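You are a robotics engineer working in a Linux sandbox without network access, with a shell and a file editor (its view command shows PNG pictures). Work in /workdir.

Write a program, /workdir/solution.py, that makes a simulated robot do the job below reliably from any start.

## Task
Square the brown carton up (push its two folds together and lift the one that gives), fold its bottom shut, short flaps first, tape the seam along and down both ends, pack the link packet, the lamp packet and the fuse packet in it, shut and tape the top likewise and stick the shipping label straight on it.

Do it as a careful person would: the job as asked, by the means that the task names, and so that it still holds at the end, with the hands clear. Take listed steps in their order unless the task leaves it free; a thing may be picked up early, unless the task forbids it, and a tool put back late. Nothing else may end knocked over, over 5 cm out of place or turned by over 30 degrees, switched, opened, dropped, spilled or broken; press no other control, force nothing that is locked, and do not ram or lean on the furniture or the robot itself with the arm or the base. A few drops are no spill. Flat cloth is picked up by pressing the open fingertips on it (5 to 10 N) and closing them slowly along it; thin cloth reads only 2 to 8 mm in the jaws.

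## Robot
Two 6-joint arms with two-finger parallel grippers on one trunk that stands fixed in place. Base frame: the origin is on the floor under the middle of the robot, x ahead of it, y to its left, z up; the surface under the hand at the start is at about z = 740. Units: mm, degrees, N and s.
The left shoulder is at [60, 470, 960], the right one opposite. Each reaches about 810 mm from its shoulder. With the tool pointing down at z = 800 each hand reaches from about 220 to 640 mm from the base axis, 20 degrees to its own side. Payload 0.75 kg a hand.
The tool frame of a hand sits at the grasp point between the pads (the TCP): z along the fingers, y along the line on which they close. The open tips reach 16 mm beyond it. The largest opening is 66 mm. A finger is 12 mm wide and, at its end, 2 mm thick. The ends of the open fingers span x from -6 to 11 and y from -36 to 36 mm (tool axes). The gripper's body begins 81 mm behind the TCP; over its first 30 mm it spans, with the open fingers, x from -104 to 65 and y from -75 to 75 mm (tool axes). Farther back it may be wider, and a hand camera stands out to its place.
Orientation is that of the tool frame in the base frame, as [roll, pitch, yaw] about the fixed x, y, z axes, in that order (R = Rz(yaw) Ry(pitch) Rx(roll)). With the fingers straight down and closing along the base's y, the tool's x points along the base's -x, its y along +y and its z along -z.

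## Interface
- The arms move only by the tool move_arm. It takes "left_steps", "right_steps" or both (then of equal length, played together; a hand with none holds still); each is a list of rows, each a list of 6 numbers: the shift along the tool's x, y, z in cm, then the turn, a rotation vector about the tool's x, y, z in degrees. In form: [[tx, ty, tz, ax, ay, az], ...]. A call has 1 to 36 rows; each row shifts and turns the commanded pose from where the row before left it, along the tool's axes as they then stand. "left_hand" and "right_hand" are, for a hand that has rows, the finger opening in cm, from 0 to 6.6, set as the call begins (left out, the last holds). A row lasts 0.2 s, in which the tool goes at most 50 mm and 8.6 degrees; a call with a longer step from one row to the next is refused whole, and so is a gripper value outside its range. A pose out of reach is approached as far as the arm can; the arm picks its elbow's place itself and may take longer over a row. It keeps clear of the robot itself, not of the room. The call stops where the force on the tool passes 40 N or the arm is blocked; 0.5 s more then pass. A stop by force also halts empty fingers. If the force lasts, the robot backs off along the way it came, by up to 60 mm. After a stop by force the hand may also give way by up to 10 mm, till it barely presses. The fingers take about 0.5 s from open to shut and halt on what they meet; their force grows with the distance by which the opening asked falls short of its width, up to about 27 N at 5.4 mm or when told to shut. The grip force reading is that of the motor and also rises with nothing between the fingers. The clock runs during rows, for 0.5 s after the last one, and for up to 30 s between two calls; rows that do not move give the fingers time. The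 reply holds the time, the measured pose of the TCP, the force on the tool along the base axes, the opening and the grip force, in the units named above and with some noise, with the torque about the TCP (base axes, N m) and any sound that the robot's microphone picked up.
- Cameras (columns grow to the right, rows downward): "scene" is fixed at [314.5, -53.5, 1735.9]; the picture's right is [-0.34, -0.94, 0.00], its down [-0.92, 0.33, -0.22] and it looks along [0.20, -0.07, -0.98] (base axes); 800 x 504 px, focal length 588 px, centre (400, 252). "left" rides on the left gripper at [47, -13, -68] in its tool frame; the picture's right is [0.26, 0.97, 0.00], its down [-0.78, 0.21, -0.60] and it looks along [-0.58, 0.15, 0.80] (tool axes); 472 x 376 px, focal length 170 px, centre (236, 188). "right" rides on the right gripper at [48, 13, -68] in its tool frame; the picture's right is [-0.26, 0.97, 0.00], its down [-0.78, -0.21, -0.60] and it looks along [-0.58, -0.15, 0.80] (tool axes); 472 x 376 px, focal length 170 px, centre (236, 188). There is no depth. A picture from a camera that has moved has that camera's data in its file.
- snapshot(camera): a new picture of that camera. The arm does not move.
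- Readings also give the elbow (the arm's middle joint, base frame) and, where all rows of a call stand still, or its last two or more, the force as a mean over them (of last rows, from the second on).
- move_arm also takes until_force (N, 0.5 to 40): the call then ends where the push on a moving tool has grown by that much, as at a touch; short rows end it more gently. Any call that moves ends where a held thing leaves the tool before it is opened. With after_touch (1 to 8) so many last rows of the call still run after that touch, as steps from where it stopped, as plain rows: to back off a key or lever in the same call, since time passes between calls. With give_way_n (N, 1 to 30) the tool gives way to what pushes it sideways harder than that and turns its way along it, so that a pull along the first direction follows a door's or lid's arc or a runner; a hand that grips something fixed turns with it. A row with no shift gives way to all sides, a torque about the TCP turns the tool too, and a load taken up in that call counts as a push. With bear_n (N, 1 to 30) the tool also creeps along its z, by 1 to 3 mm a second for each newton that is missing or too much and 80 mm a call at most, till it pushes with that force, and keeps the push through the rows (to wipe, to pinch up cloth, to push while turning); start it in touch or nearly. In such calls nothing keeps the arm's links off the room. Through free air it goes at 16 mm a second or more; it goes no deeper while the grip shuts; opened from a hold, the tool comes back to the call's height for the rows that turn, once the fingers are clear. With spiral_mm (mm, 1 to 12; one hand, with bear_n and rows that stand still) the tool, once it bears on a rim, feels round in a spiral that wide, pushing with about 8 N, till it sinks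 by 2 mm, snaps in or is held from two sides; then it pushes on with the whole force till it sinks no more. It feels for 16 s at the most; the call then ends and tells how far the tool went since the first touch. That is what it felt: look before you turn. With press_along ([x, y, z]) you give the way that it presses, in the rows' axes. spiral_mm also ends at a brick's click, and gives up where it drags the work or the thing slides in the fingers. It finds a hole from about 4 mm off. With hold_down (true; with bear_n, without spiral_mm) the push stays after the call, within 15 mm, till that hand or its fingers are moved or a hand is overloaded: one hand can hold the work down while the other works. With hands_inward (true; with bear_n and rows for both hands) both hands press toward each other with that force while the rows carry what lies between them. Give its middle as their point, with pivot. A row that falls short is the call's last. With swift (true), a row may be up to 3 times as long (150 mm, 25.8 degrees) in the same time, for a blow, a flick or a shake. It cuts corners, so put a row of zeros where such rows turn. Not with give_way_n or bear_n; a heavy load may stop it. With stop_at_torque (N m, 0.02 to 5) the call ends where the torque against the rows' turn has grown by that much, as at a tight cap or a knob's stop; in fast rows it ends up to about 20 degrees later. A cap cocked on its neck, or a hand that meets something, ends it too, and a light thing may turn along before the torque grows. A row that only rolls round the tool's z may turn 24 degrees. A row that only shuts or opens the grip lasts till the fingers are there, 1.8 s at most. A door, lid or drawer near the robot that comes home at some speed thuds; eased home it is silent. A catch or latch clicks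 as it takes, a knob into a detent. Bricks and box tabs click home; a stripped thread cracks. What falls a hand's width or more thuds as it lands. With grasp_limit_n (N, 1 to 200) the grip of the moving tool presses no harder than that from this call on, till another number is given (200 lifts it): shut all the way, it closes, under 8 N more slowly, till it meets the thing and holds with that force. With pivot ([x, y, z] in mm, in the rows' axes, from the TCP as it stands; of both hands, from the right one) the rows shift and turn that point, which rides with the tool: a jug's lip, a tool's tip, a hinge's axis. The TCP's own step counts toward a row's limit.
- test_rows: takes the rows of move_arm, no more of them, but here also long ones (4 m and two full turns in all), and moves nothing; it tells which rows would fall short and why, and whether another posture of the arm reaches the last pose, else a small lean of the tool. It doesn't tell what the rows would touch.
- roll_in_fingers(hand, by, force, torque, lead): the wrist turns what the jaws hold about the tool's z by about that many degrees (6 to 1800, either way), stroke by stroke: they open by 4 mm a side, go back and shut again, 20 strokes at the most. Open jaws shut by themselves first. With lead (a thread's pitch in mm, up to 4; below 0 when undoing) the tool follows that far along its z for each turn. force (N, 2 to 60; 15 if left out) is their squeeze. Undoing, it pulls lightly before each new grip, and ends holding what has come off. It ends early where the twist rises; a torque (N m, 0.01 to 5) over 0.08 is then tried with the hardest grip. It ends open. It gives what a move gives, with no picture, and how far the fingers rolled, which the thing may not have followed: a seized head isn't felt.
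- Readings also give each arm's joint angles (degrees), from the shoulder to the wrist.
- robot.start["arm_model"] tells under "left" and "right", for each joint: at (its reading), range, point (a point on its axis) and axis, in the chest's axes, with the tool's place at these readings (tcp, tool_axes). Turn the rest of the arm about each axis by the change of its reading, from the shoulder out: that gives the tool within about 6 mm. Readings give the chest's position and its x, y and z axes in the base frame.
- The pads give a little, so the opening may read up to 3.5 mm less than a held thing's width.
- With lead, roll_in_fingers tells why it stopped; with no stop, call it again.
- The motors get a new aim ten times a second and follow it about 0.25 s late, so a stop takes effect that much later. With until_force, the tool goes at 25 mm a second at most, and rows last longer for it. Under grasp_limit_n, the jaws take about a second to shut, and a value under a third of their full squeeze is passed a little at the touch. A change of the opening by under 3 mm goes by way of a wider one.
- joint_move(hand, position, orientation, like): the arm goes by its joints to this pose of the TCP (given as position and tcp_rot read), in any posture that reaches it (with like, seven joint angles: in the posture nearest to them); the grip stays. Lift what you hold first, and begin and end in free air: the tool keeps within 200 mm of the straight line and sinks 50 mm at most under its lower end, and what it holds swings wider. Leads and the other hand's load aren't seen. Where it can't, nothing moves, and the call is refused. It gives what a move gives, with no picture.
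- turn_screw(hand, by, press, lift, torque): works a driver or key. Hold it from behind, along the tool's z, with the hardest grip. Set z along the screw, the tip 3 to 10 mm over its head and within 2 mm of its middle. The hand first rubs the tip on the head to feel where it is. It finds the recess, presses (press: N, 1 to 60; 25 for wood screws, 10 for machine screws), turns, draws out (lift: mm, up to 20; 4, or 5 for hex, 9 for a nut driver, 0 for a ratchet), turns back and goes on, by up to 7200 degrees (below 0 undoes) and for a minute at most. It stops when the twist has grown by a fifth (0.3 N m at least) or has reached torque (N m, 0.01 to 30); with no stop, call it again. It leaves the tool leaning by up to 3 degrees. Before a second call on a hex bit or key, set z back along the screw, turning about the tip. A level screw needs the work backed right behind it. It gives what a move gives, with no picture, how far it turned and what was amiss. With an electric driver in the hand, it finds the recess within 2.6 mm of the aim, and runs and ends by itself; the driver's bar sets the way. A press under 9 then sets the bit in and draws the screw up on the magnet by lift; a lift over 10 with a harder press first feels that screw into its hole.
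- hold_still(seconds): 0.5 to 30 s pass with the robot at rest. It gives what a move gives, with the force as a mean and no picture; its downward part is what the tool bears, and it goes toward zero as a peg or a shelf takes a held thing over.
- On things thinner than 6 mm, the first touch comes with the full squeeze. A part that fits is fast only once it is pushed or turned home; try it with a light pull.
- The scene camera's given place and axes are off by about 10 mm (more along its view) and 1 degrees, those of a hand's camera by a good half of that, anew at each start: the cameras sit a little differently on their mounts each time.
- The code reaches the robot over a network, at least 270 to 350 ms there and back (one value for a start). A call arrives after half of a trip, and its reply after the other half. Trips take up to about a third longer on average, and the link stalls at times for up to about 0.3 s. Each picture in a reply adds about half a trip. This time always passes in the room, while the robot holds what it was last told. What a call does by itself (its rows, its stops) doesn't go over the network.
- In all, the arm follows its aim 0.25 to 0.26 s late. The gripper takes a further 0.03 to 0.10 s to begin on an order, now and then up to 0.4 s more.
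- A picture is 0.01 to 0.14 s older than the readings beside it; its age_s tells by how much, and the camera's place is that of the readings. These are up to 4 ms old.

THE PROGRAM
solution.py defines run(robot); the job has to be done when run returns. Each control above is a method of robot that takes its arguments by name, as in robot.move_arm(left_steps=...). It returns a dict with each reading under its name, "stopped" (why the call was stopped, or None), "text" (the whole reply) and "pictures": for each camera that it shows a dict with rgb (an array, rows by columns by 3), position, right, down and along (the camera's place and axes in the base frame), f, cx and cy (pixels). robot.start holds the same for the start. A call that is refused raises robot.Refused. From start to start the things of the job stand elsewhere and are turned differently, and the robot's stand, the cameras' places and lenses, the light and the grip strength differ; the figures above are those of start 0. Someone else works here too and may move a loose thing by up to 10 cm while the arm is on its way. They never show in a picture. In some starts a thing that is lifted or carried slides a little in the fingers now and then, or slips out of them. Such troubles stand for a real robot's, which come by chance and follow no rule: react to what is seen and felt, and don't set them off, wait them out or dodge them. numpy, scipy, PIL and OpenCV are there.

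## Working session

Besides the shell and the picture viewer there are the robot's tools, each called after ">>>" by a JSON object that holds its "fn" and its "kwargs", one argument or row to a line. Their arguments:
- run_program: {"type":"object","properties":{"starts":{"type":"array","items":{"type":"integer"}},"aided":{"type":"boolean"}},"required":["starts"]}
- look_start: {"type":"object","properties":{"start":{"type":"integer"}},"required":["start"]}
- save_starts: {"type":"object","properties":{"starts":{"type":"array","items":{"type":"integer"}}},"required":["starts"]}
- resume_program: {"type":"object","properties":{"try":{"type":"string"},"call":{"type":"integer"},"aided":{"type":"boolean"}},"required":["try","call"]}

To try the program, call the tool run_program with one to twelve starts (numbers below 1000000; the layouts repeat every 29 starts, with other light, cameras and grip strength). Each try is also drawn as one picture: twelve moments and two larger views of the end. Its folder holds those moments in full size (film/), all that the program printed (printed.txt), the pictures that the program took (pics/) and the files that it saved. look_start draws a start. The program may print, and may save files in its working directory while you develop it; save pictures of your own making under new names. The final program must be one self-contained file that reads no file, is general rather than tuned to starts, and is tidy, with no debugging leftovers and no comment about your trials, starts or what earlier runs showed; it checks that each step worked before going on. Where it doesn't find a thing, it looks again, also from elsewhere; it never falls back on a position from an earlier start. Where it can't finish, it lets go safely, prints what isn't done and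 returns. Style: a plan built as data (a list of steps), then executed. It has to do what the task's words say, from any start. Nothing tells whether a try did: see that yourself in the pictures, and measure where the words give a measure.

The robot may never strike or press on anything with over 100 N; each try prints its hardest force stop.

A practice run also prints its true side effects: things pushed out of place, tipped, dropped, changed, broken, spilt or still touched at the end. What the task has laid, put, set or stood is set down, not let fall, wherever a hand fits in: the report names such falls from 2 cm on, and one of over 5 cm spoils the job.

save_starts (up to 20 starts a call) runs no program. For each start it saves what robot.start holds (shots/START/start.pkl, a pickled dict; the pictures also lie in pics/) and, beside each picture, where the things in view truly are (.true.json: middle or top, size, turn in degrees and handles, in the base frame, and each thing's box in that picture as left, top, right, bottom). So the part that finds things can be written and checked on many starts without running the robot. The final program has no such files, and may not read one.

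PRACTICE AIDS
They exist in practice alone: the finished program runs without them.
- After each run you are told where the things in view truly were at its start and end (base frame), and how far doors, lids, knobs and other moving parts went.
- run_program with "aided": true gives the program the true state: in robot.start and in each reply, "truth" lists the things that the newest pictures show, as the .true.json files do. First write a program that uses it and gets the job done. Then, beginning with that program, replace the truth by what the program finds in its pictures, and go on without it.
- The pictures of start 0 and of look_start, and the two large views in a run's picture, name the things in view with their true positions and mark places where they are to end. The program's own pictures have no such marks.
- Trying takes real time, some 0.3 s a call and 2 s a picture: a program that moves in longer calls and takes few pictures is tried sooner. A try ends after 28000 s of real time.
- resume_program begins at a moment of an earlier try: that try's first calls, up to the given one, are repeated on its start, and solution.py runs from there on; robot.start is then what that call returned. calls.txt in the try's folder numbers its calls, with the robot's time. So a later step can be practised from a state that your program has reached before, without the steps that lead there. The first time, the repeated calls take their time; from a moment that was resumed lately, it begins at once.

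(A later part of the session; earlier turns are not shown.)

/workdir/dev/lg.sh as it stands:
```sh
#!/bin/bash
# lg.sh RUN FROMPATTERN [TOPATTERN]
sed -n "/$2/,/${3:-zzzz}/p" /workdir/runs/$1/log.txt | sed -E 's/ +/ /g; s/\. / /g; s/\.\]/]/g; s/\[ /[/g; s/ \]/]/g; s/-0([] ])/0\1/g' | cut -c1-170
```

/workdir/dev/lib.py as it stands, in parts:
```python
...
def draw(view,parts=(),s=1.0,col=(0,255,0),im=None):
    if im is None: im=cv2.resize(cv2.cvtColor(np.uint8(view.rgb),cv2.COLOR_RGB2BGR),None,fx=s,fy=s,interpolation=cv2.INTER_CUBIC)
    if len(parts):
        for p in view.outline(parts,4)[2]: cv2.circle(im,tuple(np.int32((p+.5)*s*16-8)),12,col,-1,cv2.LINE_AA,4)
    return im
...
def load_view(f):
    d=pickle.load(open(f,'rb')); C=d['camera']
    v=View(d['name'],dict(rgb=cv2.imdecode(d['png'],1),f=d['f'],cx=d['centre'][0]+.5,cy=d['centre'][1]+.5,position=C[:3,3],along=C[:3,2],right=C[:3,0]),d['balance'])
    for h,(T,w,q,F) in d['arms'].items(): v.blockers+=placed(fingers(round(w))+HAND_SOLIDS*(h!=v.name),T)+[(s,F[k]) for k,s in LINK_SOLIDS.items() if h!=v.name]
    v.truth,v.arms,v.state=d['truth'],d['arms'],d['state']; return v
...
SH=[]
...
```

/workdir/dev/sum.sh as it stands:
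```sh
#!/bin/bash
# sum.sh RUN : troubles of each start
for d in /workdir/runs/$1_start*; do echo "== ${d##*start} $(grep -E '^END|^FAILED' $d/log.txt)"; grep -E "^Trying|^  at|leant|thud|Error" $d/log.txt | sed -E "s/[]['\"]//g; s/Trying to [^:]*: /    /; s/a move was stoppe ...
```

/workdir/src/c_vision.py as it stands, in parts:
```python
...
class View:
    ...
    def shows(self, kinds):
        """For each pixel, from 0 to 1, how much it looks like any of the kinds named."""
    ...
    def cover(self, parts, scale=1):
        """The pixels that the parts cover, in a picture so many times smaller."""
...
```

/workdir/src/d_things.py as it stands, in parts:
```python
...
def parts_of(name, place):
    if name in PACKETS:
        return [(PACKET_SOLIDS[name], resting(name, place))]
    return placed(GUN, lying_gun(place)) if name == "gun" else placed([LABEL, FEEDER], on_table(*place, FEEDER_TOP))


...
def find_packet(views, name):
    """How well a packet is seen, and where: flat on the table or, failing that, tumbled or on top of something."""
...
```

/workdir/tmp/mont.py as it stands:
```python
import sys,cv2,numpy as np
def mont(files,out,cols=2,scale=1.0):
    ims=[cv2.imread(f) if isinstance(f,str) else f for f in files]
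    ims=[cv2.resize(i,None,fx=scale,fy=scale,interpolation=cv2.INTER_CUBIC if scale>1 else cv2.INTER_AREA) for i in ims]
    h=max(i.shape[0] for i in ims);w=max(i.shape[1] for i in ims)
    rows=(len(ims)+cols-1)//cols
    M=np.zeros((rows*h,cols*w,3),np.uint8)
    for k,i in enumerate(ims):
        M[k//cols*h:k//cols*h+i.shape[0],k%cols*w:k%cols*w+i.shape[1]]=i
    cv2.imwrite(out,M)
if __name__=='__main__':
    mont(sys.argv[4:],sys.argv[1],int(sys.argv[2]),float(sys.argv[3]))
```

>>> {"fn": "run_program", "kwargs": {
  "starts": [153,154,155,156,157,164,165,166,167,168,169,170]
}}

```text
start 153: the program ran to its end; ended at 1176 s after 624 calls; force stops 0; side effects: none; picture: runs/066_start153/film.png
truly, at the start (base frame, mm): link packet middle [356.0, 18.0, 757.0], turned 135.0 degrees; brown carton inside top [428.0, -190.0, 813.0], turned -90.0 degrees; lamp packet middle [530.0, 101.0, 759.0], turned 161.0 degrees; fuse packet middle [353.0, 155.0, 755.0], turned -119.0 degrees; shipping label middle [623.0, 40.0, 815.0], turned -90.0 degrees; brown carton left bottom flap middle [390.0, -160.0, 748.0], turned to 0.0 degrees (shut 90.0, open 0.0); brown carton front bottom flap middle [386.0, -190.0, 742.0], turned to 0.0 degrees (shut 90.0, open 0.0); brown carton back bottom flap middle [386.0, -330.0, 751.0], turned to 0.0 degrees (shut 90.0, open 0.0); brown carton left wall middle [470.0, -160.0, 748.0], turned to 2.0 degrees (shut 90.0, open 0.0); brown carton back wall middle [470.0, -330.0, 751.0], turned to 178.0 degrees (shut 90.0, open 0.0); brown carton left top flap middle [550.0, -160.0, 748.0], turned to 0.0 degrees (shut 90.0, open 0.0); brown carton front top flap middle [554.0, -190.0, 742.0], turned to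 0.0 degrees (shut 90.0, open 0.0); brown carton back top flap middle [554.0, -330.0, 751.0], turned to 0.0 degrees (shut 90.0, open 0.0)
truly, at the end (base frame, mm): brown carton middle [456.0, -175.0, 790.0], turned -94.0 degrees; shipping label middle [350.0, -169.0, 840.0], turned 177.0 degrees; red tape gun middle [523.0, -555.0, 769.0], turned 10.0 degrees; brown carton right wall middle [377.0, -274.0, 790.0], turned to 88.0 degrees (shut 90.0, open 0.0); brown carton right top flap middle [379.0, -239.0, 834.0], turned to 89.9 degrees (shut 90.0, open 0.0); brown carton back top flap middle [348.0, -172.0, 838.0], turned to 90.2 degrees (shut 90.0, open 0.0); brown carton front top flap middle [421.0, -173.0, 838.0], turned to 90.2 degrees (shut 90.0, open 0.0)
truly, parts that move: brown carton left bottom flap turns from 90 (shut) to 0 (open) degrees: 0 at the start, 0 to 108 on the way, 89.7 at the end; brown carton front bottom flap turns from 90 (shut) to 0 (open) degrees: 0 at the start, -0.7 to 90.3 on the way, 90 at the end; brown carton back bottom flap turns from 90 (shut) to 0 (open) degrees: 0 at the start, 0 to 90.3 on the way, 90 at the end; brown carton left wall turns from 90 (shut) to 0 (open) degrees: 2 at the start, 2 to 135 on the way, 88 at the end; brown carton back wall turns from 90 (shut) to 0 (open) degrees: 178 at the start, 45 to 178 on the way, 92 at the end; brown carton left top flap turns from 90 (shut) to 0 (open) degrees: 0 at the start, 0 to 109.7 on the way, 89.9 at the end; brown carton front top flap turns from 90 (shut) to 0 (open) degrees: 0 at the start, -1.1 to 90.3 on the way, 90.2 at the end; brown carton back top flap turns from 90 (shut) to 0 (open) degrees: 0 at the start, -0.9 to 90.3 on the way, 90.2 at the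 end

start 154: the program ran to its end; ended at 985 s after 513 calls; force stops 0; side effects: none; picture: runs/066_start154/film.png
truly, at the start (base frame, mm): brown carton middle [415.0, -190.0, 742.0], turned -20.0 degrees; link packet middle [493.0, 200.0, 757.0], turned 118.0 degrees; brown carton inside top [400.0, -230.0, 813.0], turned -20.0 degrees; lamp packet middle [379.0, 19.0, 759.0], turned 14.0 degrees; fuse packet middle [360.0, 242.0, 755.0], turned 156.0 degrees; shipping label middle [550.0, 69.0, 815.0], turned -117.0 degrees; brown carton back bottom flap middle [517.0, -318.0, 751.0], turned to 0.0 degrees (shut 90.0, open 0.0); brown carton front bottom flap middle [386.0, -269.0, 742.0], turned to 0.0 degrees (shut 90.0, open 0.0); brown carton left bottom flap middle [359.0, -255.0, 748.0], turned to 0.0 degrees (shut 90.0, open 0.0); brown carton back wall middle [546.0, -239.0, 751.0], turned to 178.0 degrees (shut 90.0, open 0.0); brown carton left wall middle [386.0, -180.0, 748.0], turned to 2.0 degrees (shut 90.0, open 0.0); red tape gun middle [502.0, -490.0, 769.0], turned 5.0 degrees; brown carton back top flap middle [575.0, -160.0, 751.0], turned to 0.0 degrees (shut 90.0, open 0.0); brown carton left top flap middle [414.0, -105.0, 748.0], turned to 0.0 degrees (shut 90.0, open 0.0); brown carton front top flap middle [444.0, -112.0, 742.0], turned to 0.0 degrees (shut 90.0, open 0.0); carton leaflet middle [788.0, -243.0, 873.0], turned -90.0 degrees
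truly, at the end (base frame, mm): brown carton middle [440.0, -182.0, 790.0], turned -95.0 degrees; shipping label middle [333.0, -169.0, 840.0], turned 176.0 degrees; red tape gun middle [504.0, -492.0, 769.0], turned 6.0 degrees; brown carton right wall middle [360.0, -279.0, 790.0], turned to 88.9 degrees (shut 90.0, open 0.0); brown carton right top flap middle [363.0, -243.0, 834.0], turned to 89.9 degrees (shut 90.0, open 0.0); brown carton back top flap middle [332.0, -175.0, 838.0], turned to 90.2 degrees (shut 90.0, open 0.0); brown carton front top flap middle [404.0, -179.0, 838.0], turned to 90.2 degrees (shut 90.0, open 0.0)
truly, parts that move: brown carton back bottom flap turns from 90 (shut) to 0 (open) degrees: 0 at the start, 0 to 90.3 on the way, 90 at the end; brown carton front bottom flap turns from 90 (shut) to 0 (open) degrees: 0 at the start, 0 to 90.3 on the way, 90 at the end; brown carton left bottom flap turns from 90 (shut) to 0 (open) degrees: 0 at the start, 0 to 113.3 on the way, 89.7 at the end; brown carton back wall turns from 90 (shut) to 0 (open) degrees: 178 at the start, 45 to 178 on the way, 91.1 at the end; brown carton left wall turns from 90 (shut) to 0 (open) degrees: 2 at the start, 2 to 135 on the way, 88.9 at the end; brown carton back top flap turns from 90 (shut) to 0 (open) degrees: 0 at the start, -0.2 to 90.4 on the way, 90.2 at the end; brown carton left top flap turns from 90 (shut) to 0 (open) degrees: 0 at the start, 0 to 110.1 on the way, 89.9 at the end; brown carton front top flap turns from 90 (shut) to 0 (open) degrees: 0 at the start, -1.4 to 90.3 on the way, 90.2 at the end

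start 155: the program ran to its end; ended at 1015 s after 525 calls; force stops 0; side effects: none; picture: runs/066_start155/film.png
truly, at the start (base frame, mm): link packet middle [381.0, 52.0, 757.0], turned 133.0 degrees; brown carton inside top [372.0, -157.0, 813.0], turned -113.0 degrees; lamp packet middle [527.0, 128.0, 759.0], turned -160.0 degrees; fuse packet middle [390.0, 245.0, 755.0], turned -112.0 degrees; shipping label middle [615.0, 95.0, 815.0], turned -97.0 degrees; brown carton back wall middle [355.0, -302.0, 751.0], turned to 178.0 degrees (shut 90.0, open 0.0); brown carton back top flap middle [432.0, -335.0, 751.0], turned to 0.0 degrees (shut 90.0, open 0.0); brown carton left wall middle [423.0, -146.0, 748.0], turned to 2.0 degrees (shut 90.0, open 0.0); brown carton front top flap middle [488.0, -207.0, 742.0], turned to 0.0 degrees (shut 90.0, open 0.0); brown carton left top flap middle [496.0, -178.0, 748.0], turned to 0.0 degrees (shut 90.0, open 0.0); brown carton back bottom flap middle [278.0, -269.0, 751.0], turned to 0.0 degrees (shut 90.0, open 0.0); brown carton front bottom flap middle [334.0, -140.0, 742.0], turned to 0.0 degrees (shut 90.0, open 0.0); brown carton left bottom flap middle [349.0, -114.0, 748.0], turned to 0.0 degrees (shut 90.0, open 0.0); red tape gun middle [492.0, -500.0, 769.0], turned 6.0 degrees; carton leaflet middle [779.0, -257.0, 873.0], turned -90.0 degrees
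truly, at the end (base frame, mm): brown carton middle [446.0, -183.0, 790.0], turned -94.0 degrees; shipping label middle [340.0, -175.0, 840.0], turned 177.0 degrees; red tape gun middle [498.0, -501.0, 769.0], turned 7.0 degrees; brown carton right wall middle [366.0, -280.0, 790.0], turned to 89.2 degrees (shut 90.0, open 0.0); brown carton right top flap middle [369.0, -245.0, 834.0], turned to 89.9 degrees (shut 90.0, open 0.0); brown carton back top flap middle [338.0, -177.0, 838.0], turned to 90.2 degrees (shut 90.0, open 0.0); brown carton front top flap middle [410.0, -181.0, 838.0], turned to 89.9 degrees (shut 90.0, open 0.0)
truly, parts that move: brown carton back wall turns from 90 (shut) to 0 (open) degrees: 178 at the start, 45 to 178 on the way, 90.8 at the end; brown carton back top flap turns from 90 (shut) to 0 (open) degrees: 0 at the start, -0.3 to 90.4 on the way, 90.2 at the end; brown carton left wall turns from 90 (shut) to 0 (open) degrees: 2 at the start, 2 to 135 on the way, 89.2 at the end; brown carton front top flap turns from 90 (shut) to 0 (open) degrees: 0 at the start, -1.9 to 90.3 on the way, 89.9 at the end; brown carton left top flap turns from 90 (shut) to 0 (open) degrees: 0 at the start, 0 to 109.7 on the way, 89.8 at the end; brown carton back bottom flap turns from 90 (shut) to 0 (open) degrees: 0 at the start, 0 to 90.3 on the way, 90 at the end; brown carton front bottom flap turns from 90 (shut) to 0 (open) degrees: 0 at the start, -0.1 to 90.3 on the way, 90 at the end; brown carton left bottom flap turns from 90 (shut) to 0 (open) degrees: 0 at the start, 0 to 111.8 on the way, 89.7 at the end

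start 156: the program ran to its end; ended at 811 s after 421 calls; force stops 0; side effects: none; picture: runs/066_start156/film.png
truly, at the start (base frame, mm): link packet middle [449.0, -50.0, 757.0], turned -179.0 degrees; brown carton inside top [500.0, -246.0, 813.0], turned -84.0 degrees; lamp packet middle [504.0, 99.0, 759.0], turned 174.0 degrees; fuse packet middle [393.0, 161.0, 755.0], turned 45.0 degrees; shipping label middle [640.0, 76.0, 815.0], turned -72.0 degrees; brown carton left bottom flap middle [459.0, -220.0, 748.0], turned to 0.0 degrees (shut 90.0, open 0.0); brown carton front bottom flap middle [458.0, -251.0, 742.0], turned to 0.0 degrees (shut 90.0, open 0.0); brown carton left wall middle [538.0, -211.0, 748.0], turned to 2.0 degrees (shut 90.0, open 0.0); brown carton back bottom flap middle [474.0, -390.0, 751.0], turned to 0.0 degrees (shut 90.0, open 0.0); brown carton left top flap middle [618.0, -202.0, 748.0], turned to 0.0 degrees (shut 90.0, open 0.0); brown carton back wall middle [557.0, -380.0, 751.0], turned to 178.0 degrees (shut 90.0, open 0.0); brown carton front top flap middle [625.0, -232.0, 742.0], turned to 0.0 degrees (shut 90.0, open 0.0); brown carton back top flap middle [641.0, -371.0, 751.0], turned to 0.0 degrees (shut 90.0, open 0.0); red tape gun middle [511.0, -556.0, 769.0], turned -3.0 degrees
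truly, at the end (base frame, mm): brown carton middle [430.0, -4.0, 790.0], turned -90.0 degrees; link packet middle [488.0, 214.0, 757.0], turned -90.0 degrees; brown carton inside top [358.0, -3.0, 748.0], turned -90.0 degrees; lamp packet middle [592.0, 206.0, 759.0], turned -180.0 degrees; fuse packet middle [361.0, 224.0, 755.0], turned 90.0 degrees; shipping label middle [640.0, 76.0, 815.0], turned -72.0 degrees; brown carton left top flap middle [360.0, 98.0, 870.0], turned to 0.0 degrees (shut 90.0, open 0.0); red tape gun middle [514.0, -557.0, 769.0], turned -1.0 degrees; brown carton left wall middle [359.0, 98.0, 790.0], turned to 89.5 degrees (shut 90.0, open 0.0); brown carton back top flap middle [288.0, -4.0, 875.0], turned to 1.0 degrees (shut 90.0, open 0.0); brown carton left bottom flap middle [359.0, 62.0, 746.0], turned to 89.8 degrees (shut 90.0, open 0.0); brown carton front top flap middle [431.0, -4.0, 874.0], turned to 0.4 degrees (shut 90.0, open 0.0); brown carton back wall middle [287.0, -4.0, 791.0], turned to 90.5 degrees (shut 90.0, open 0.0)
truly, parts that move: brown carton left bottom flap turns from 90 (shut) to 0 (open) degrees: 0 at the start, 0 to 111.2 on the way, 89.8 at the end; brown carton front bottom flap turns from 90 (shut) to 0 (open) degrees: 0 at the start, -0.7 to 90.4 on the way, 90.1 at the end; brown carton left wall turns from 90 (shut) to 0 (open) degrees: 2 at the start, 2 to 135 on the way, 89.5 at the end; brown carton back bottom flap turns from 90 (shut) to 0 (open) degrees: 0 at the start, 0 to 90.3 on the way, 89.5 at the end; brown carton left top flap turns from 90 (shut) to 0 (open) degrees: 0 at the start, 0 to 0 on the way, 0 at the end; brown carton back wall turns from 90 (shut) to 0 (open) degrees: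 178 at the start, 45 to 178 on the way, 90.5 at the end; brown carton front top flap turns from 90 (shut) to 0 (open) degrees: 0 at the start, -2 to 1.2 on the way, 0.4 at the end; brown carton back top flap turns from 90 (shut) to 0 (open) degrees: 0 at the start, -0.4 to 2.9 on the way, 1 at the end

start 157: the program ran to its end; ended at 1172 s after 617 calls; force stops 0; side effects: none; picture: runs/066_start157/film.png
truly, at the start (base frame, mm): brown carton middle [351.0, -215.0, 742.0], turned -61.0 degrees; link packet middle [391.0, 0.0, 757.0], turned 98.0 degrees; brown carton inside top [314.0, -236.0, 813.0], turned -61.0 degrees; lamp packet middle [465.0, 164.0, 759.0], turned -20.0 degrees; fuse packet middle [261.0, 149.0, 755.0], turned 144.0 degrees; shipping label middle [521.0, 20.0, 815.0], turned -101.0 degrees; brown carton back wall middle [419.0, -338.0, 751.0], turned to 178.0 degrees (shut 90.0, open 0.0); brown carton back bottom flap middle [346.0, -378.0, 751.0], turned to 0.0 degrees (shut 90.0, open 0.0); brown carton back top flap middle [492.0, -297.0, 751.0], turned to 0.0 degrees (shut 90.0, open 0.0); brown carton front bottom flap middle [278.0, -256.0, 742.0], turned to 0.0 degrees (shut 90.0, open 0.0); brown carton left wall middle [337.0, -189.0, 748.0], turned to 2.0 degrees (shut 90.0, open 0.0); brown carton left bottom flap middle [267.0, -228.0, 748.0], turned to 0.0 degrees (shut 90.0, open 0.0); label feeder middle [553.0, 14.0, 777.0], turned -101.0 degrees; brown carton front top flap middle [425.0, -175.0, 742.0], turned to 0.0 degrees (shut 90.0, open 0.0); red tape gun middle [399.0, -548.0, 769.0], turned 20.0 degrees; brown carton left top flap middle [407.0, -150.0, 748.0], turned to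 0.0 degrees (shut 90.0, open 0.0)
truly, at the end (base frame, mm): brown carton middle [436.0, -182.0, 790.0], turned -95.0 degrees; shipping label middle [331.0, -173.0, 840.0], turned 174.0 degrees; red tape gun middle [396.0, -544.0, 769.0], turned 22.0 degrees; brown carton right wall middle [356.0, -279.0, 790.0], turned to 88.9 degrees (shut 90.0, open 0.0); brown carton right top flap middle [358.0, -243.0, 834.0], turned to 89.9 degrees (shut 90.0, open 0.0); brown carton right bottom flap middle [358.0, -243.0, 745.0], turned to 89.7 degrees (shut 90.0, open 0.0); brown carton back top flap middle [328.0, -175.0, 838.0], turned to 90.2 degrees (shut 90.0, open 0.0); brown carton front top flap middle [401.0, -179.0, 838.0], turned to 90.1 degrees (shut 90.0, open 0.0)
truly, parts that move: brown carton back wall turns from 90 (shut) to 0 (open) degrees: 178 at the start, 45 to 178 on the way, 91.1 at the end; brown carton back bottom flap turns from 90 (shut) to 0 (open) degrees: 0 at the start, -0.1 to 90.4 on the way, 89.8 at the end; brown carton back top flap turns from 90 (shut) to 0 (open) degrees: 0 at the start, -0.4 to 90.4 on the way, 90.2 at the end; brown carton front bottom flap turns from 90 (shut) to 0 (open) degrees: 0 at the start, 0 to 90.3 on the way, 90 at the end; brown carton left wall turns from 90 (shut) to 0 (open) degrees: 2 at the start, 2 to 135 on the way, 88.9 at the end; brown carton left bottom flap turns from 90 (shut) to 0 (open) degrees: 0 at the start, -0.1 to 108 on the way, 89.7 at the end; brown carton front top flap turns from 90 (shut) to 0 (open) degrees: 0 at the start, -1.7 to 90.3 on the way, 90.1 at the end; brown carton left top flap turns from 90 (shut) to 0 (open) degrees: 0 at the start, 0 to 110.3 on the way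, 89.9 at the end

start 164: the program ran to its end; ended at 1177 s after 639 calls; force stops 0; side effects: none; picture: runs/066_start164/film.png
truly, at the start (base frame, mm): link packet middle [476.0, 112.0, 757.0], turned -10.0 degrees; brown carton inside top [464.0, -153.0, 813.0], turned -77.0 degrees; lamp packet middle [388.0, 168.0, 759.0], turned -162.0 degrees; fuse packet middle [352.0, 30.0, 755.0], turned 7.0 degrees; shipping label middle [616.0, 117.0, 815.0], turned -60.0 degrees; brown carton front bottom flap middle [424.0, -162.0, 742.0], turned to 0.0 degrees (shut 90.0, open 0.0); brown carton left bottom flap middle [421.0, -132.0, 748.0], turned to 0.0 degrees (shut 90.0, open 0.0); brown carton back bottom flap middle [454.0, -298.0, 751.0], turned to 0.0 degrees (shut 90.0, open 0.0); brown carton left wall middle [499.0, -114.0, 748.0], turned to 2.0 degrees (shut 90.0, open 0.0); brown carton back wall middle [536.0, -280.0, 751.0], turned to 178.0 degrees (shut 90.0, open 0.0); brown carton left top flap middle [577.0, -97.0, 748.0], turned to 0.0 degrees (shut 90.0, open 0.0); brown carton front top flap middle [587.0, -125.0, 742.0], turned to 0.0 degrees (shut 90.0, open 0.0); label feeder middle [644.0, 134.0, 777.0], turned -60.0 degrees; brown carton back top flap middle [618.0, -262.0, 751.0], turned to 0.0 degrees (shut 90.0, open 0.0)
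truly, at the end (base frame, mm): brown carton middle [467.0, -158.0, 790.0], turned -80.0 degrees; shipping label middle [359.0, -175.0, 840.0], turned -170.0 degrees; red tape gun middle [547.0, -518.0, 769.0], turned 8.0 degrees; brown carton right wall middle [413.0, -271.0, 790.0], turned to 89.1 degrees (shut 90.0, open 0.0); brown carton right top flap middle [407.0, -236.0, 834.0], turned to 89.8 degrees (shut 90.0, open 0.0); brown carton back top flap middle [361.0, -178.0, 838.0], turned to 90.1 degrees (shut 90.0, open 0.0); brown carton back wall middle [326.0, -184.0, 790.0], turned to 90.9 degrees (shut 90.0, open 0.0); brown carton front top flap middle [432.0, -164.0, 838.0], turned to 89.9 degrees (shut 90.0, open 0.0)
truly, parts that move: brown carton front bottom flap turns from 90 (shut) to 0 (open) degrees: 0 at the start, 0 to 90.4 on the way, 90 at the end; brown carton left bottom flap turns from 90 (shut) to 0 (open) degrees: 0 at the start, 0 to 113.9 on the way, 89.7 at the end; brown carton back bottom flap turns from 90 (shut) to 0 (open) degrees: 0 at the start, 0 to 90.4 on the way, 89.9 at the end; brown carton left wall turns from 90 (shut) to 0 (open) degrees: 2 at the start, 2 to 135 on the way, 89.1 at the end; brown carton back wall turns from 90 (shut) to 0 (open) degrees: 178 at the start, 45 to 178 on the way, 90.9 at the end; brown carton left top flap turns from 90 (shut) to 0 (open) degrees: 0 at the start, 0 to 112.7 on the way, 89.8 at the end; brown carton front top flap turns from 90 (shut) to 0 (open) degrees: 0 at the start, -1.8 to 90.3 on the way, 89.9 at the end; brown carton back top flap turns from 90 (shut) to 0 (open) degrees: 0 at the start, -0.3 to 90.4 on the way, 90.1 at the end

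start 165: the program ran to its end; ended at 1072 s after 571 calls; force stops 0; side effects: none; picture: runs/066_start165/film.png
truly, at the start (base frame, mm): link packet middle [342.0, 84.0, 757.0], turned -176.0 degrees; brown carton inside top [475.0, -189.0, 813.0], turned -99.0 degrees; lamp packet middle [484.0, 6.0, 759.0], turned -21.0 degrees; fuse packet middle [495.0, 175.0, 755.0], turned -140.0 degrees; shipping label middle [623.0, 40.0, 815.0], turned -90.0 degrees; brown carton back wall middle [494.0, -334.0, 751.0], turned to 178.0 degrees (shut 90.0, open 0.0); brown carton back bottom flap middle [412.0, -320.0, 751.0], turned to 0.0 degrees (shut 90.0, open 0.0); brown carton back top flap middle [577.0, -347.0, 751.0], turned to 0.0 degrees (shut 90.0, open 0.0); brown carton front bottom flap middle [434.0, -182.0, 742.0], turned to 0.0 degrees (shut 90.0, open 0.0); brown carton left wall middle [522.0, -166.0, 748.0], turned to 2.0 degrees (shut 90.0, open 0.0); brown carton left bottom flap middle [443.0, -153.0, 748.0], turned to 0.0 degrees (shut 90.0, open 0.0); red tape gun middle [514.0, -556.0, 769.0], turned 10.0 degrees; brown carton front top flap middle [600.0, -209.0, 742.0], turned to 0.0 degrees (shut 90.0, open 0.0); brown carton left top flap middle [601.0, -179.0, 748.0], turned to 0.0 degrees (shut 90.0, open 0.0); label feeder middle [656.0, 40.0, 777.0], turned -90.0 degrees; carton leaflet middle [834.0, -290.0, 873.0], turned -90.0 degrees
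truly, at the end (base frame, mm): brown carton middle [455.0, -184.0, 790.0], turned -95.0 degrees; shipping label middle [350.0, -173.0, 840.0], turned 176.0 degrees; red tape gun middle [516.0, -553.0, 769.0], turned 11.0 degrees; brown carton right wall middle [374.0, -280.0, 790.0], turned to 89.1 degrees (shut 90.0, open 0.0); brown carton right top flap middle [377.0, -244.0, 834.0], turned to 89.9 degrees (shut 90.0, open 0.0); brown carton back top flap middle [347.0, -176.0, 838.0], turned to 90.2 degrees (shut 90.0, open 0.0); brown carton front top flap middle [419.0, -181.0, 838.0], turned to 90.2 degrees (shut 90.0, open 0.0)
truly, parts that move: brown carton back wall turns from 90 (shut) to 0 (open) degrees: 178 at the start, 45 to 178 on the way, 90.9 at the end; brown carton back bottom flap turns from 90 (shut) to 0 (open) degrees: 0 at the start, 0 to 90.3 on the way, 90 at the end; brown carton back top flap turns from 90 (shut) to 0 (open) degrees: 0 at the start, -0.8 to 90.3 on the way, 90.2 at the end; brown carton front bottom flap turns from 90 (shut) to 0 (open) degrees: 0 at the start, -0.7 to 90.4 on the way, 90 at the end; brown carton left wall turns from 90 (shut) to 0 (open) degrees: 2 at the start, 2 to 135 on the way, 89.1 at the end; brown carton left bottom flap turns from 90 (shut) to 0 (open) degrees: 0 at the start, 0 to 105.1 on the way, 89.7 at the end; brown carton front top flap turns from 90 (shut) to 0 (open) degrees: 0 at the start, -1.8 to 90.3 on the way, 90.2 at the end; brown carton left top flap turns from 90 (shut) to 0 (open) degrees: 0 at the start, 0 to 105.7 on the way, 89.9 at the end

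start 166: the program ran to its end; ended at 1012 s after 532 calls; force stops 0; side effects: none; picture: runs/066_start166/film.png
truly, at the start (base frame, mm): brown carton middle [433.0, -138.0, 742.0], turned -51.0 degrees; link packet middle [396.0, 85.0, 757.0], turned 96.0 degrees; brown carton inside top [400.0, -164.0, 813.0], turned -51.0 degrees; lamp packet middle [525.0, 172.0, 759.0], turned -30.0 degrees; fuse packet middle [518.0, 48.0, 755.0], turned -107.0 degrees; shipping label middle [641.0, 190.0, 815.0], turned -70.0 degrees; brown carton left bottom flap middle [352.0, -165.0, 748.0], turned to 0.0 degrees (shut 90.0, open 0.0); brown carton front bottom flap middle [368.0, -191.0, 742.0], turned to 0.0 degrees (shut 90.0, open 0.0); brown carton left wall middle [414.0, -114.0, 748.0], turned to 2.0 degrees (shut 90.0, open 0.0); brown carton back bottom flap middle [457.0, -299.0, 751.0], turned to 0.0 degrees (shut 90.0, open 0.0); brown carton back wall middle [521.0, -246.0, 751.0], turned to 178.0 degrees (shut 90.0, open 0.0); brown carton left top flap middle [475.0, -64.0, 748.0], turned to 0.0 degrees (shut 90.0, open 0.0); brown carton front top flap middle [498.0, -84.0, 742.0], turned to 0.0 degrees (shut 90.0, open 0.0); brown carton back top flap middle [586.0, -193.0, 751.0], turned to 0.0 degrees (shut 90.0, open 0.0); red tape gun middle [547.0, -443.0, 769.0], turned 14.0 degrees; label feeder middle [672.0, 201.0, 777.0], turned -70.0 degrees
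truly, at the end (base frame, mm): brown carton middle [458.0, -174.0, 790.0], turned -92.0 degrees; shipping label middle [352.0, -167.0, 840.0], turned 177.0 degrees; red tape gun middle [550.0, -439.0, 769.0], turned 18.0 degrees; brown carton right wall middle [382.0, -274.0, 790.0], turned to 89.0 degrees (shut 90.0, open 0.0); brown carton right top flap middle [383.0, -239.0, 834.0], turned to 89.9 degrees (shut 90.0, open 0.0); brown carton back top flap middle [350.0, -172.0, 838.0], turned to 90.2 degrees (shut 90.0, open 0.0); brown carton front top flap middle [423.0, -173.0, 838.0], turned to 89.9 degrees (shut 90.0, open 0.0)
truly, parts that move: brown carton left bottom flap turns from 90 (shut) to 0 (open) degrees: 0 at the start, 0 to 115.7 on the way, 89.7 at the end; brown carton front bottom flap turns from 90 (shut) to 0 (open) degrees: 0 at the start, 0 to 90.4 on the way, 90 at the end; brown carton left wall turns from 90 (shut) to 0 (open) degrees: 2 at the start, 2 to 135 on the way, 89 at the end; brown carton back bottom flap turns from 90 (shut) to 0 (open) degrees: 0 at the start, 0 to 90.3 on the way, 90 at the end; brown carton back wall turns from 90 (shut) to 0 (open) degrees: 178 at the start, 45 to 178 on the way, 91 at the end; brown carton left top flap turns from 90 (shut) to 0 (open) degrees: 0 at the start, 0 to 109.6 on the way, 89.9 at the end; brown carton front top flap turns from 90 (shut) to 0 (open) degrees: 0 at the start, -1.8 to 90.3 on the way, 89.9 at the end; brown carton back top flap turns from 90 (shut) to 0 (open) degrees: 0 at the start, -0.4 to 90.3 on the way, 90.2 at the end

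start 167: the program ran to its end; ended at 1004 s after 525 calls; force stops 0; side effects: none; picture: runs/066_start167/film.png
truly, at the start (base frame, mm): brown carton middle [420.0, -140.0, 742.0], turned -90.0 degrees; link packet middle [451.0, 225.0, 757.0], turned 163.0 degrees; brown carton inside top [378.0, -140.0, 813.0], turned -90.0 degrees; lamp packet middle [363.0, 22.0, 759.0], turned -101.0 degrees; fuse packet middle [330.0, 195.0, 755.0], turned 158.0 degrees; shipping label middle [573.0, 90.0, 815.0], turned -90.0 degrees; brown carton back bottom flap middle [336.0, -280.0, 751.0], turned to 0.0 degrees (shut 90.0, open 0.0); brown carton back wall middle [420.0, -280.0, 751.0], turned to 178.0 degrees (shut 90.0, open 0.0); brown carton front bottom flap middle [336.0, -140.0, 742.0], turned to 0.0 degrees (shut 90.0, open 0.0); brown carton left bottom flap middle [340.0, -110.0, 748.0], turned to 0.0 degrees (shut 90.0, open 0.0); brown carton left wall middle [420.0, -110.0, 748.0], turned to 2.0 degrees (shut 90.0, open 0.0); brown carton back top flap middle [504.0, -280.0, 751.0], turned to 0.0 degrees (shut 90.0, open 0.0); brown carton left top flap middle [500.0, -110.0, 748.0], turned to 0.0 degrees (shut 90.0, open 0.0); brown carton front top flap middle [504.0, -140.0, 742.0], turned to 0.0 degrees (shut 90.0, open 0.0); label feeder middle [606.0, 90.0, 777.0], turned -90.0 degrees; red tape gun middle [464.0, -506.0, 769.0], turned 10.0 degrees
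truly, at the end (base frame, mm): brown carton middle [441.0, -185.0, 790.0], turned -94.0 degrees; shipping label middle [336.0, -175.0, 840.0], turned 176.0 degrees; red tape gun middle [467.0, -503.0, 769.0], turned 11.0 degrees; brown carton right wall middle [361.0, -282.0, 790.0], turned to 89.3 degrees (shut 90.0, open 0.0); brown carton right top flap middle [364.0, -246.0, 834.0], turned to 89.9 degrees (shut 90.0, open 0.0); brown carton back top flap middle [333.0, -178.0, 838.0], turned to 90.2 degrees (shut 90.0, open 0.0); brown carton front top flap middle [405.0, -182.0, 838.0], turned to 90.2 degrees (shut 90.0, open 0.0)
truly, parts that move: brown carton back bottom flap turns from 90 (shut) to 0 (open) degrees: 0 at the start, 0 to 90.3 on the way, 90 at the end; brown carton back wall turns from 90 (shut) to 0 (open) degrees: 178 at the start, 45 to 178 on the way, 90.7 at the end; brown carton front bottom flap turns from 90 (shut) to 0 (open) degrees: 0 at the start, 0 to 90.4 on the way, 90 at the end; brown carton left bottom flap turns from 90 (shut) to 0 (open) degrees: 0 at the start, 0 to 113.3 on the way, 89.7 at the end; brown carton left wall turns from 90 (shut) to 0 (open) degrees: 2 at the start, 2 to 135 on the way, 89.3 at the end; brown carton back top flap turns from 90 (shut) to 0 (open) degrees: 0 at the start, -0.1 to 90.3 on the way, 90.2 at the end; brown carton left top flap turns from 90 (shut) to 0 (open) degrees: 0 at the start, 0 to 107 on the way, 89.9 at the end; brown carton front top flap turns from 90 (shut) to 0 (open) degrees: 0 at the start, -1.4 to 90.3 on the way, 90.2 at the end

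start 168: the program ran to its end; ended at 1003 s after 542 calls; force stops 0; side effects: none; picture: runs/066_start168/film.png
truly, at the start (base frame, mm): brown carton middle [432.0, -183.0, 742.0], turned -71.0 degrees; link packet middle [446.0, 30.0, 757.0], turned -69.0 degrees; brown carton inside top [392.0, -197.0, 813.0], turned -71.0 degrees; lamp packet middle [430.0, 145.0, 759.0], turned 128.0 degrees; fuse packet middle [311.0, 109.0, 755.0], turned -172.0 degrees; shipping label middle [557.0, 67.0, 815.0], turned -97.0 degrees; brown carton left bottom flap middle [347.0, -182.0, 748.0], turned to 0.0 degrees (shut 90.0, open 0.0); brown carton front bottom flap middle [353.0, -211.0, 742.0], turned to 0.0 degrees (shut 90.0, open 0.0); brown carton left wall middle [422.0, -155.0, 748.0], turned to 2.0 degrees (shut 90.0, open 0.0); brown carton back bottom flap middle [400.0, -343.0, 751.0], turned to 0.0 degrees (shut 90.0, open 0.0); brown carton back wall middle [479.0, -315.0, 751.0], turned to 178.0 degrees (shut 90.0, open 0.0); brown carton left top flap middle [498.0, -128.0, 748.0], turned to 0.0 degrees (shut 90.0, open 0.0); brown carton front top flap middle [511.0, -156.0, 742.0], turned to 0.0 degrees (shut 90.0, open 0.0); label feeder middle [590.0, 62.0, 777.0], turned -97.0 degrees; brown carton back top flap middle [558.0, -288.0, 751.0], turned to 0.0 degrees (shut 90.0, open 0.0)
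truly, at the end (base frame, mm): brown carton middle [445.0, -184.0, 790.0], turned -95.0 degrees; shipping label middle [338.0, -175.0, 840.0], turned 174.0 degrees; red tape gun middle [535.0, -539.0, 769.0], turned 0.0 degrees; brown carton right wall middle [364.0, -280.0, 790.0], turned to 88.9 degrees (shut 90.0, open 0.0); brown carton right top flap middle [366.0, -244.0, 834.0], turned to 89.9 degrees (shut 90.0, open 0.0); brown carton back top flap middle [337.0, -177.0, 838.0], turned to 90.2 degrees (shut 90.0, open 0.0); brown carton front top flap middle [409.0, -181.0, 838.0], turned to 90.2 degrees (shut 90.0, open 0.0)
truly, parts that move: brown carton left bottom flap turns from 90 (shut) to 0 (open) degrees: 0 at the start, 0 to 107.8 on the way, 89.7 at the end; brown carton front bottom flap turns from 90 (shut) to 0 (open) degrees: 0 at the start, 0 to 90.3 on the way, 90 at the end; brown carton left wall turns from 90 (shut) to 0 (open) degrees: 2 at the start, 2 to 135 on the way, 88.9 at the end; brown carton back bottom flap turns from 90 (shut) to 0 (open) degrees: 0 at the start, 0 to 90.3 on the way, 90 at the end; brown carton back wall turns from 90 (shut) to 0 (open) degrees: 178 at the start, 45 to 178 on the way, 91.1 at the end; brown carton left top flap turns from 90 (shut) to 0 (open) degrees: 0 at the start, 0 to 108.9 on the way, 89.9 at the end; brown carton front top flap turns from 90 (shut) to 0 (open) degrees: 0 at the start, -1.5 to 90.3 on the way, 90.2 at the end; brown carton back top flap turns from 90 (shut) to 0 (open) degrees: 0 at the start, -0.5 to 90.4 on the way, 90.2 at the end

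start 169: the program ran to its end; ended at 958 s after 525 calls; force stops 0; side effects: none; picture: runs/066_start169/film.png
truly, at the start (base frame, mm): brown carton middle [368.0, -178.0, 742.0], turned -74.0 degrees; link packet middle [395.0, 57.0, 757.0], turned 125.0 degrees; brown carton inside top [327.0, -189.0, 813.0], turned -74.0 degrees; lamp packet middle [438.0, 197.0, 759.0], turned 166.0 degrees; fuse packet middle [334.0, 222.0, 755.0], turned 162.0 degrees; shipping label middle [558.0, 62.0, 815.0], turned -119.0 degrees; brown carton left wall middle [359.0, -149.0, 748.0], turned to 2.0 degrees (shut 90.0, open 0.0); brown carton left bottom flap middle [282.0, -171.0, 748.0], turned to 0.0 degrees (shut 90.0, open 0.0); brown carton front bottom flap middle [287.0, -201.0, 742.0], turned to 0.0 degrees (shut 90.0, open 0.0); brown carton back wall middle [407.0, -312.0, 751.0], turned to 178.0 degrees (shut 90.0, open 0.0); brown carton left top flap middle [436.0, -126.0, 748.0], turned to 0.0 degrees (shut 90.0, open 0.0); brown carton back bottom flap middle [327.0, -335.0, 751.0], turned to 0.0 degrees (shut 90.0, open 0.0); brown carton front top flap middle [448.0, -154.0, 742.0], turned to 0.0 degrees (shut 90.0, open 0.0); brown carton back top flap middle [487.0, -288.0, 751.0], turned to 0.0 degrees (shut 90.0, open 0.0); label feeder middle [587.0, 46.0, 777.0], turned -119.0 degrees; red tape gun middle [505.0, -530.0, 769.0], turned 12.0 degrees
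truly, at the end (base frame, mm): brown carton middle [444.0, -176.0, 790.0], turned -92.0 degrees; shipping label middle [339.0, -171.0, 840.0], turned 178.0 degrees; red tape gun middle [507.0, -531.0, 769.0], turned 12.0 degrees; brown carton right wall middle [368.0, -277.0, 790.0], turned to 88.6 degrees (shut 90.0, open 0.0); brown carton right top flap middle [369.0, -241.0, 834.0], turned to 89.9 degrees (shut 90.0, open 0.0); brown carton back top flap middle [336.0, -175.0, 838.0], turned to 90.2 degrees (shut 90.0, open 0.0); brown carton front top flap middle [409.0, -175.0, 838.0], turned to 90.2 degrees (shut 90.0, open 0.0)
truly, parts that move: brown carton left wall turns from 90 (shut) to 0 (open) degrees: 2 at the start, 2 to 135 on the way, 88.6 at the end; brown carton left bottom flap turns from 90 (shut) to 0 (open) degrees: 0 at the start, 0 to 111.3 on the way, 89.7 at the end; brown carton front bottom flap turns from 90 (shut) to 0 (open) degrees: 0 at the start, -0.1 to 90.3 on the way, 90 at the end; brown carton back wall turns from 90 (shut) to 0 (open) degrees: 178 at the start, 45 to 178 on the way, 91.4 at the end; brown carton left top flap turns from 90 (shut) to 0 (open) degrees: 0 at the start, 0 to 110.7 on the way, 89.9 at the end; brown carton back bottom flap turns from 90 (shut) to 0 (open) degrees: 0 at the start, 0 to 90.3 on the way, 89.9 at the end; brown carton front top flap turns from 90 (shut) to 0 (open) degrees: 0 at the start, -1.3 to 90.3 on the way, 90.2 at the end; brown carton back top flap turns from 90 (shut) to 0 (open) degrees: 0 at the start, -0.9 to 90.4 on the way, 90.2 at the end

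start 170: the program ran to its end; ended at 1111 s after 617 calls; force stops 0; side effects: none; picture: runs/066_start170/film.png
truly, at the start (base frame, mm): brown carton middle [422.0, -197.0, 742.0], turned -90.0 degrees; link packet middle [388.0, -44.0, 757.0], turned -85.0 degrees; brown carton inside top [380.0, -197.0, 813.0], turned -90.0 degrees; lamp packet middle [378.0, 79.0, 759.0], turned -50.0 degrees; fuse packet middle [280.0, 127.0, 755.0], turned -178.0 degrees; shipping label middle [539.0, 50.0, 815.0], turned -64.0 degrees; brown carton back wall middle [422.0, -337.0, 751.0], turned to 178.0 degrees (shut 90.0, open 0.0); brown carton back top flap middle [506.0, -337.0, 751.0], turned to 0.0 degrees (shut 90.0, open 0.0); brown carton back bottom flap middle [338.0, -337.0, 751.0], turned to 0.0 degrees (shut 90.0, open 0.0); brown carton front top flap middle [506.0, -197.0, 742.0], turned to 0.0 degrees (shut 90.0, open 0.0); brown carton left wall middle [422.0, -167.0, 748.0], turned to 2.0 degrees (shut 90.0, open 0.0); brown carton left top flap middle [502.0, -167.0, 748.0], turned to 0.0 degrees (shut 90.0, open 0.0); label feeder middle [568.0, 64.0, 777.0], turned -64.0 degrees; brown carton front bottom flap middle [338.0, -197.0, 742.0], turned to 0.0 degrees (shut 90.0, open 0.0); red tape gun middle [403.0, -557.0, 769.0], turned 24.0 degrees; brown carton left bottom flap middle [342.0, -167.0, 748.0], turned to 0.0 degrees (shut 90.0, open 0.0)
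truly, at the end (base frame, mm): brown carton middle [441.0, -162.0, 790.0], turned -80.0 degrees; shipping label middle [339.0, -179.0, 840.0], turned -170.0 degrees; red tape gun middle [402.0, -555.0, 769.0], turned 24.0 degrees; brown carton right wall middle [388.0, -276.0, 790.0], turned to 89.1 degrees (shut 90.0, open 0.0); brown carton right top flap middle [381.0, -241.0, 834.0], turned to 89.8 degrees (shut 90.0, open 0.0); brown carton back top flap middle [335.0, -182.0, 838.0], turned to 90.1 degrees (shut 90.0, open 0.0); brown carton back wall middle [300.0, -188.0, 790.0], turned to 90.9 degrees (shut 90.0, open 0.0); brown carton front top flap middle [406.0, -168.0, 838.0], turned to 90.1 degrees (shut 90.0, open 0.0)
truly, parts that move: brown carton back wall turns from 90 (shut) to 0 (open) degrees: 178 at the start, 45 to 178 on the way, 90.9 at the end; brown carton back top flap turns from 90 (shut) to 0 (open) degrees: 0 at the start, -0.6 to 90.4 on the way, 90.1 at the end; brown carton back bottom flap turns from 90 (shut) to 0 (open) degrees: 0 at the start, 0 to 90.3 on the way, 89.8 at the end; brown carton front top flap turns from 90 (shut) to 0 (open) degrees: 0 at the start, -1.1 to 90.3 on the way, 90.1 at the end; brown carton left wall turns from 90 (shut) to 0 (open) degrees: 2 at the start, 2 to 135 on the way, 89.1 at the end; brown carton left top flap turns from 90 (shut) to 0 (open) degrees: 0 at the start, 0 to 113.9 on the way, 89.8 at the end; brown carton front bottom flap turns from 90 (shut) to 0 (open) degrees: 0 at the start, 0 to 90.4 on the way, 90 at the end; brown carton left bottom flap turns from 90 (shut) to 0 (open) degrees: 0 at the start, 0 to 105.1 on the way, 89.7 at the end
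```

```bash
cd /workdir && dev/sum.sh 066; dev/lg.sh 066_start156 "STEP 0" | grep "find\|STEP\|Trying\|stand" | grep -v "find gun\[[^l]*$" | cut -c1-130; python dev/walls.py runs/066_start{153,154,155,156,157,164}
```

```text
== 153 END call 624 t 1176
  at pack:249, pick_packet:186 394
    the fuse packet is not in the fingers.
  at pack:241, make_room:163, set_packet:205, reach:373 418
    row 2 (left hand): the held thing left the tool
== 154 END call 513 t 984
== 155 END call 525 t 1015
== 156 FAILED
  at pack:241, make_room:156, find:100 337
    cannot find the fuse.
  at pack:241, make_room:156, find:100 363
    cannot find the fuse.
  at pack:241, make_room:156, find:100 389
    cannot find the fuse.
  at pack:241, make_room:156, find:100 415
    cannot find the fuse.
== 157 END call 617 t 1172
  at square:170 127
    the carton has stayed flat.
  at pack:241, make_room:162, pick_packet:183, move:400 372
    a move was stopped: left hand out of reach, approached as far as the arm can: row 1 (row 1: the arm would meet the robots body
== 164 END call 639 t 1177
  at check_tape:293 491
    tape is missing on the left end.
== 165 END call 571 t 1072
  at pack:249, pick_packet:186 318
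    the link packet is not in the fingers.
== 166 END call 532 t 1012
== 167 END call 525 t 1004
== 168 END call 542 t 1003
== 169 END call 525 t 958
== 170 END call 617 t 1111
  at make_room:162, pick_packet:186 62
    the lamp packet is not in the fingers.
  at square:167, push_folds:129 140
    the folds do not give.
STEP 0 look the table over call 0 t 0
[35] find gun[516 -557 -3] label[645 77 19] link[453 -51 1] lamp[508 99 -7] fuse[397 160 44] [0.72, 0.57, 0.82, 0.78, 0.79]
STEP 1 lay the packets aside call 35 t 79
[39] find link[453 -51 181] lamp[508 99 -6] fuse[397 160 224] [0.81, 0.76, 0.76]
[42] find link[453 -51 1] [0.9]
[54] find link[492 213 -91] lamp[508 99 -7] fuse[397 160 44] [0.8, 0.75, 0.76]
[57] find lamp[508 99 -6] [0.75]
[69] find link[492 214 -90] lamp[597 207 180] fuse[397 160 44] [0.76, 0.72, 0.71]
[72] find fuse[396 161 45] [0.91]
[84] find link[492 214 -90] lamp[597 205 -2] fuse[365 223 -90] [0.76, 0.7, 0.71]
STEP 2 square the carton up call 84 t 189
STEP 3 shut and tape its bottom call 144 t 304
DO stand taping -90 call 144 t 304
[147] loc stand:253 [365 -117 -88 0 88] 0.71
STEP 4 turn it over call 265 t 546
DO stand packing 90 call 265 t 546
[268] loc stand:253 [392 -176 -92 -90 90] 0.76
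STEP 5 pack the link packet call 314 t 640
DO stand packing 90 call 314 t 640
[317] loc stand:253 [362 -6 -91 90 89] 0.44
 at ['pack:241', 'make_room:156', 'find:100'] 337
Trying to pack the link packet: cannot find the fuse.
DO stand packing 90 call 343 t 691
[346] loc stand:253 [361 -6 -90 90 88] 0.63
 at ['pack:241', 'make_room:156', 'find:100'] 363
Trying to pack the link packet: cannot find the fuse.
DO stand packing 90 call 369 t 731
[372] loc stand:253 [361 -6 -90 90 88] 0.64
 at ['pack:241', 'make_room:156', 'find:100'] 389
Trying to pack the link packet: cannot find the fuse.
DO stand packing 90 call 395 t 771
[398] loc stand:253 [361 -5 -90 90 88] 0.64
 at ['pack:241', 'make_room:156', 'find:100'] 415
Trying to pack the link packet: cannot find the fuse.
```

View /workdir/tmp/m.png

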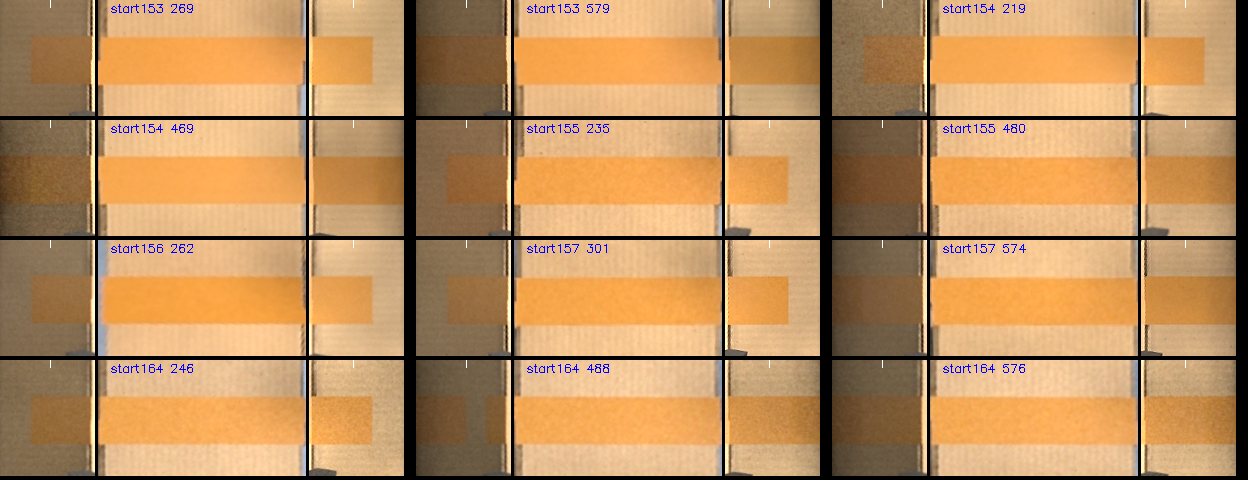

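```bash
cd /workdir && ls runs/066_start156/v3[12]* runs/066_start156/v33[0-7]* | xargs -n1 basename | tr '\n' ' '; cat > tmp/t_f.py <<'E'
import sys; sys.path.insert(0,'dev')
from lib import *
run=sys.argv[1]; ims=[]
def V(n): return load_view(glob.glob(f'runs/{run}/v{n:03d}_*.pkl')[0])
for n in map(int,sys.argv[2:]):
    vs=[V(n-2+k) for k in range(3)]; s,p=find_packet(vs,'fuse'); print(n,s,p,SH[-3:])
    for v in vs[:2]:
        P=parts_of('fuse',np.array([365,223,-90.])); m=v.cover(P)>0; m=cv2.erode(np.uint8(m),np.ones((3,3)))>0
        print('  ',v.name,np.round(v.balance*100),np.round(100*np.median(v.tone[m],0)),round(v.shows('fuse')[m].mean(),2))
        im=draw(v,parts_of('fuse',p)); ims+=[cv2.resize(im,(400,280)),cv2.resize(np.uint8(255*np.dstack([v.shows('card'),v.shows('fuse'),v.shows('fuse')])),(400,280))]
    print('   true fit',fit(vs,functools.partial(parts_of,'fuse'),np.array([365,223,-90.]),(10,10,6),'fuse',None))
mont(ims,'tmp/m.png',4)
E
python tmp/t_f.py 066_start156 325 329
```

```text
v312_scene.pkl v313_left.pkl v314_right.pkl v315_scene.pkl v316_left.pkl v317_right.pkl v321_scene.pkl v322_left.pkl v323_scene.pkl v324_left.pkl v325_right.pkl v327_scene.pkl v328_left.pkl v329_right.pkl v331_scene.pkl v332_left.pkl v333_right.pkl v335_scene.pkl v336_left.pkl v337_right.pkl 325 0.359375 [364.4 223.7 -90.5] [0.33, 0.36, 0.3]
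   scene [-13.  14. 464.] [ 38. -47.   0.] 0.0
   left [-18.  18. 436.] [ 70. -72.  44.] 0.75
   true fit (np.float64(0.3671875), array([365.3, 222.8, -91.2]))
329 0.16842105263157894 [339.  -92.8 177.4] [0.11, 0.17, 0.31]
   scene [-14.  14. 469.] [ 38. -47.  -5.] 0.0
   left [-19.  19. 432.] [ 72. -78.  51.] 0.73
   true fit (np.float64(0.3125), array([365.9, 224.3, -89.6]))
```

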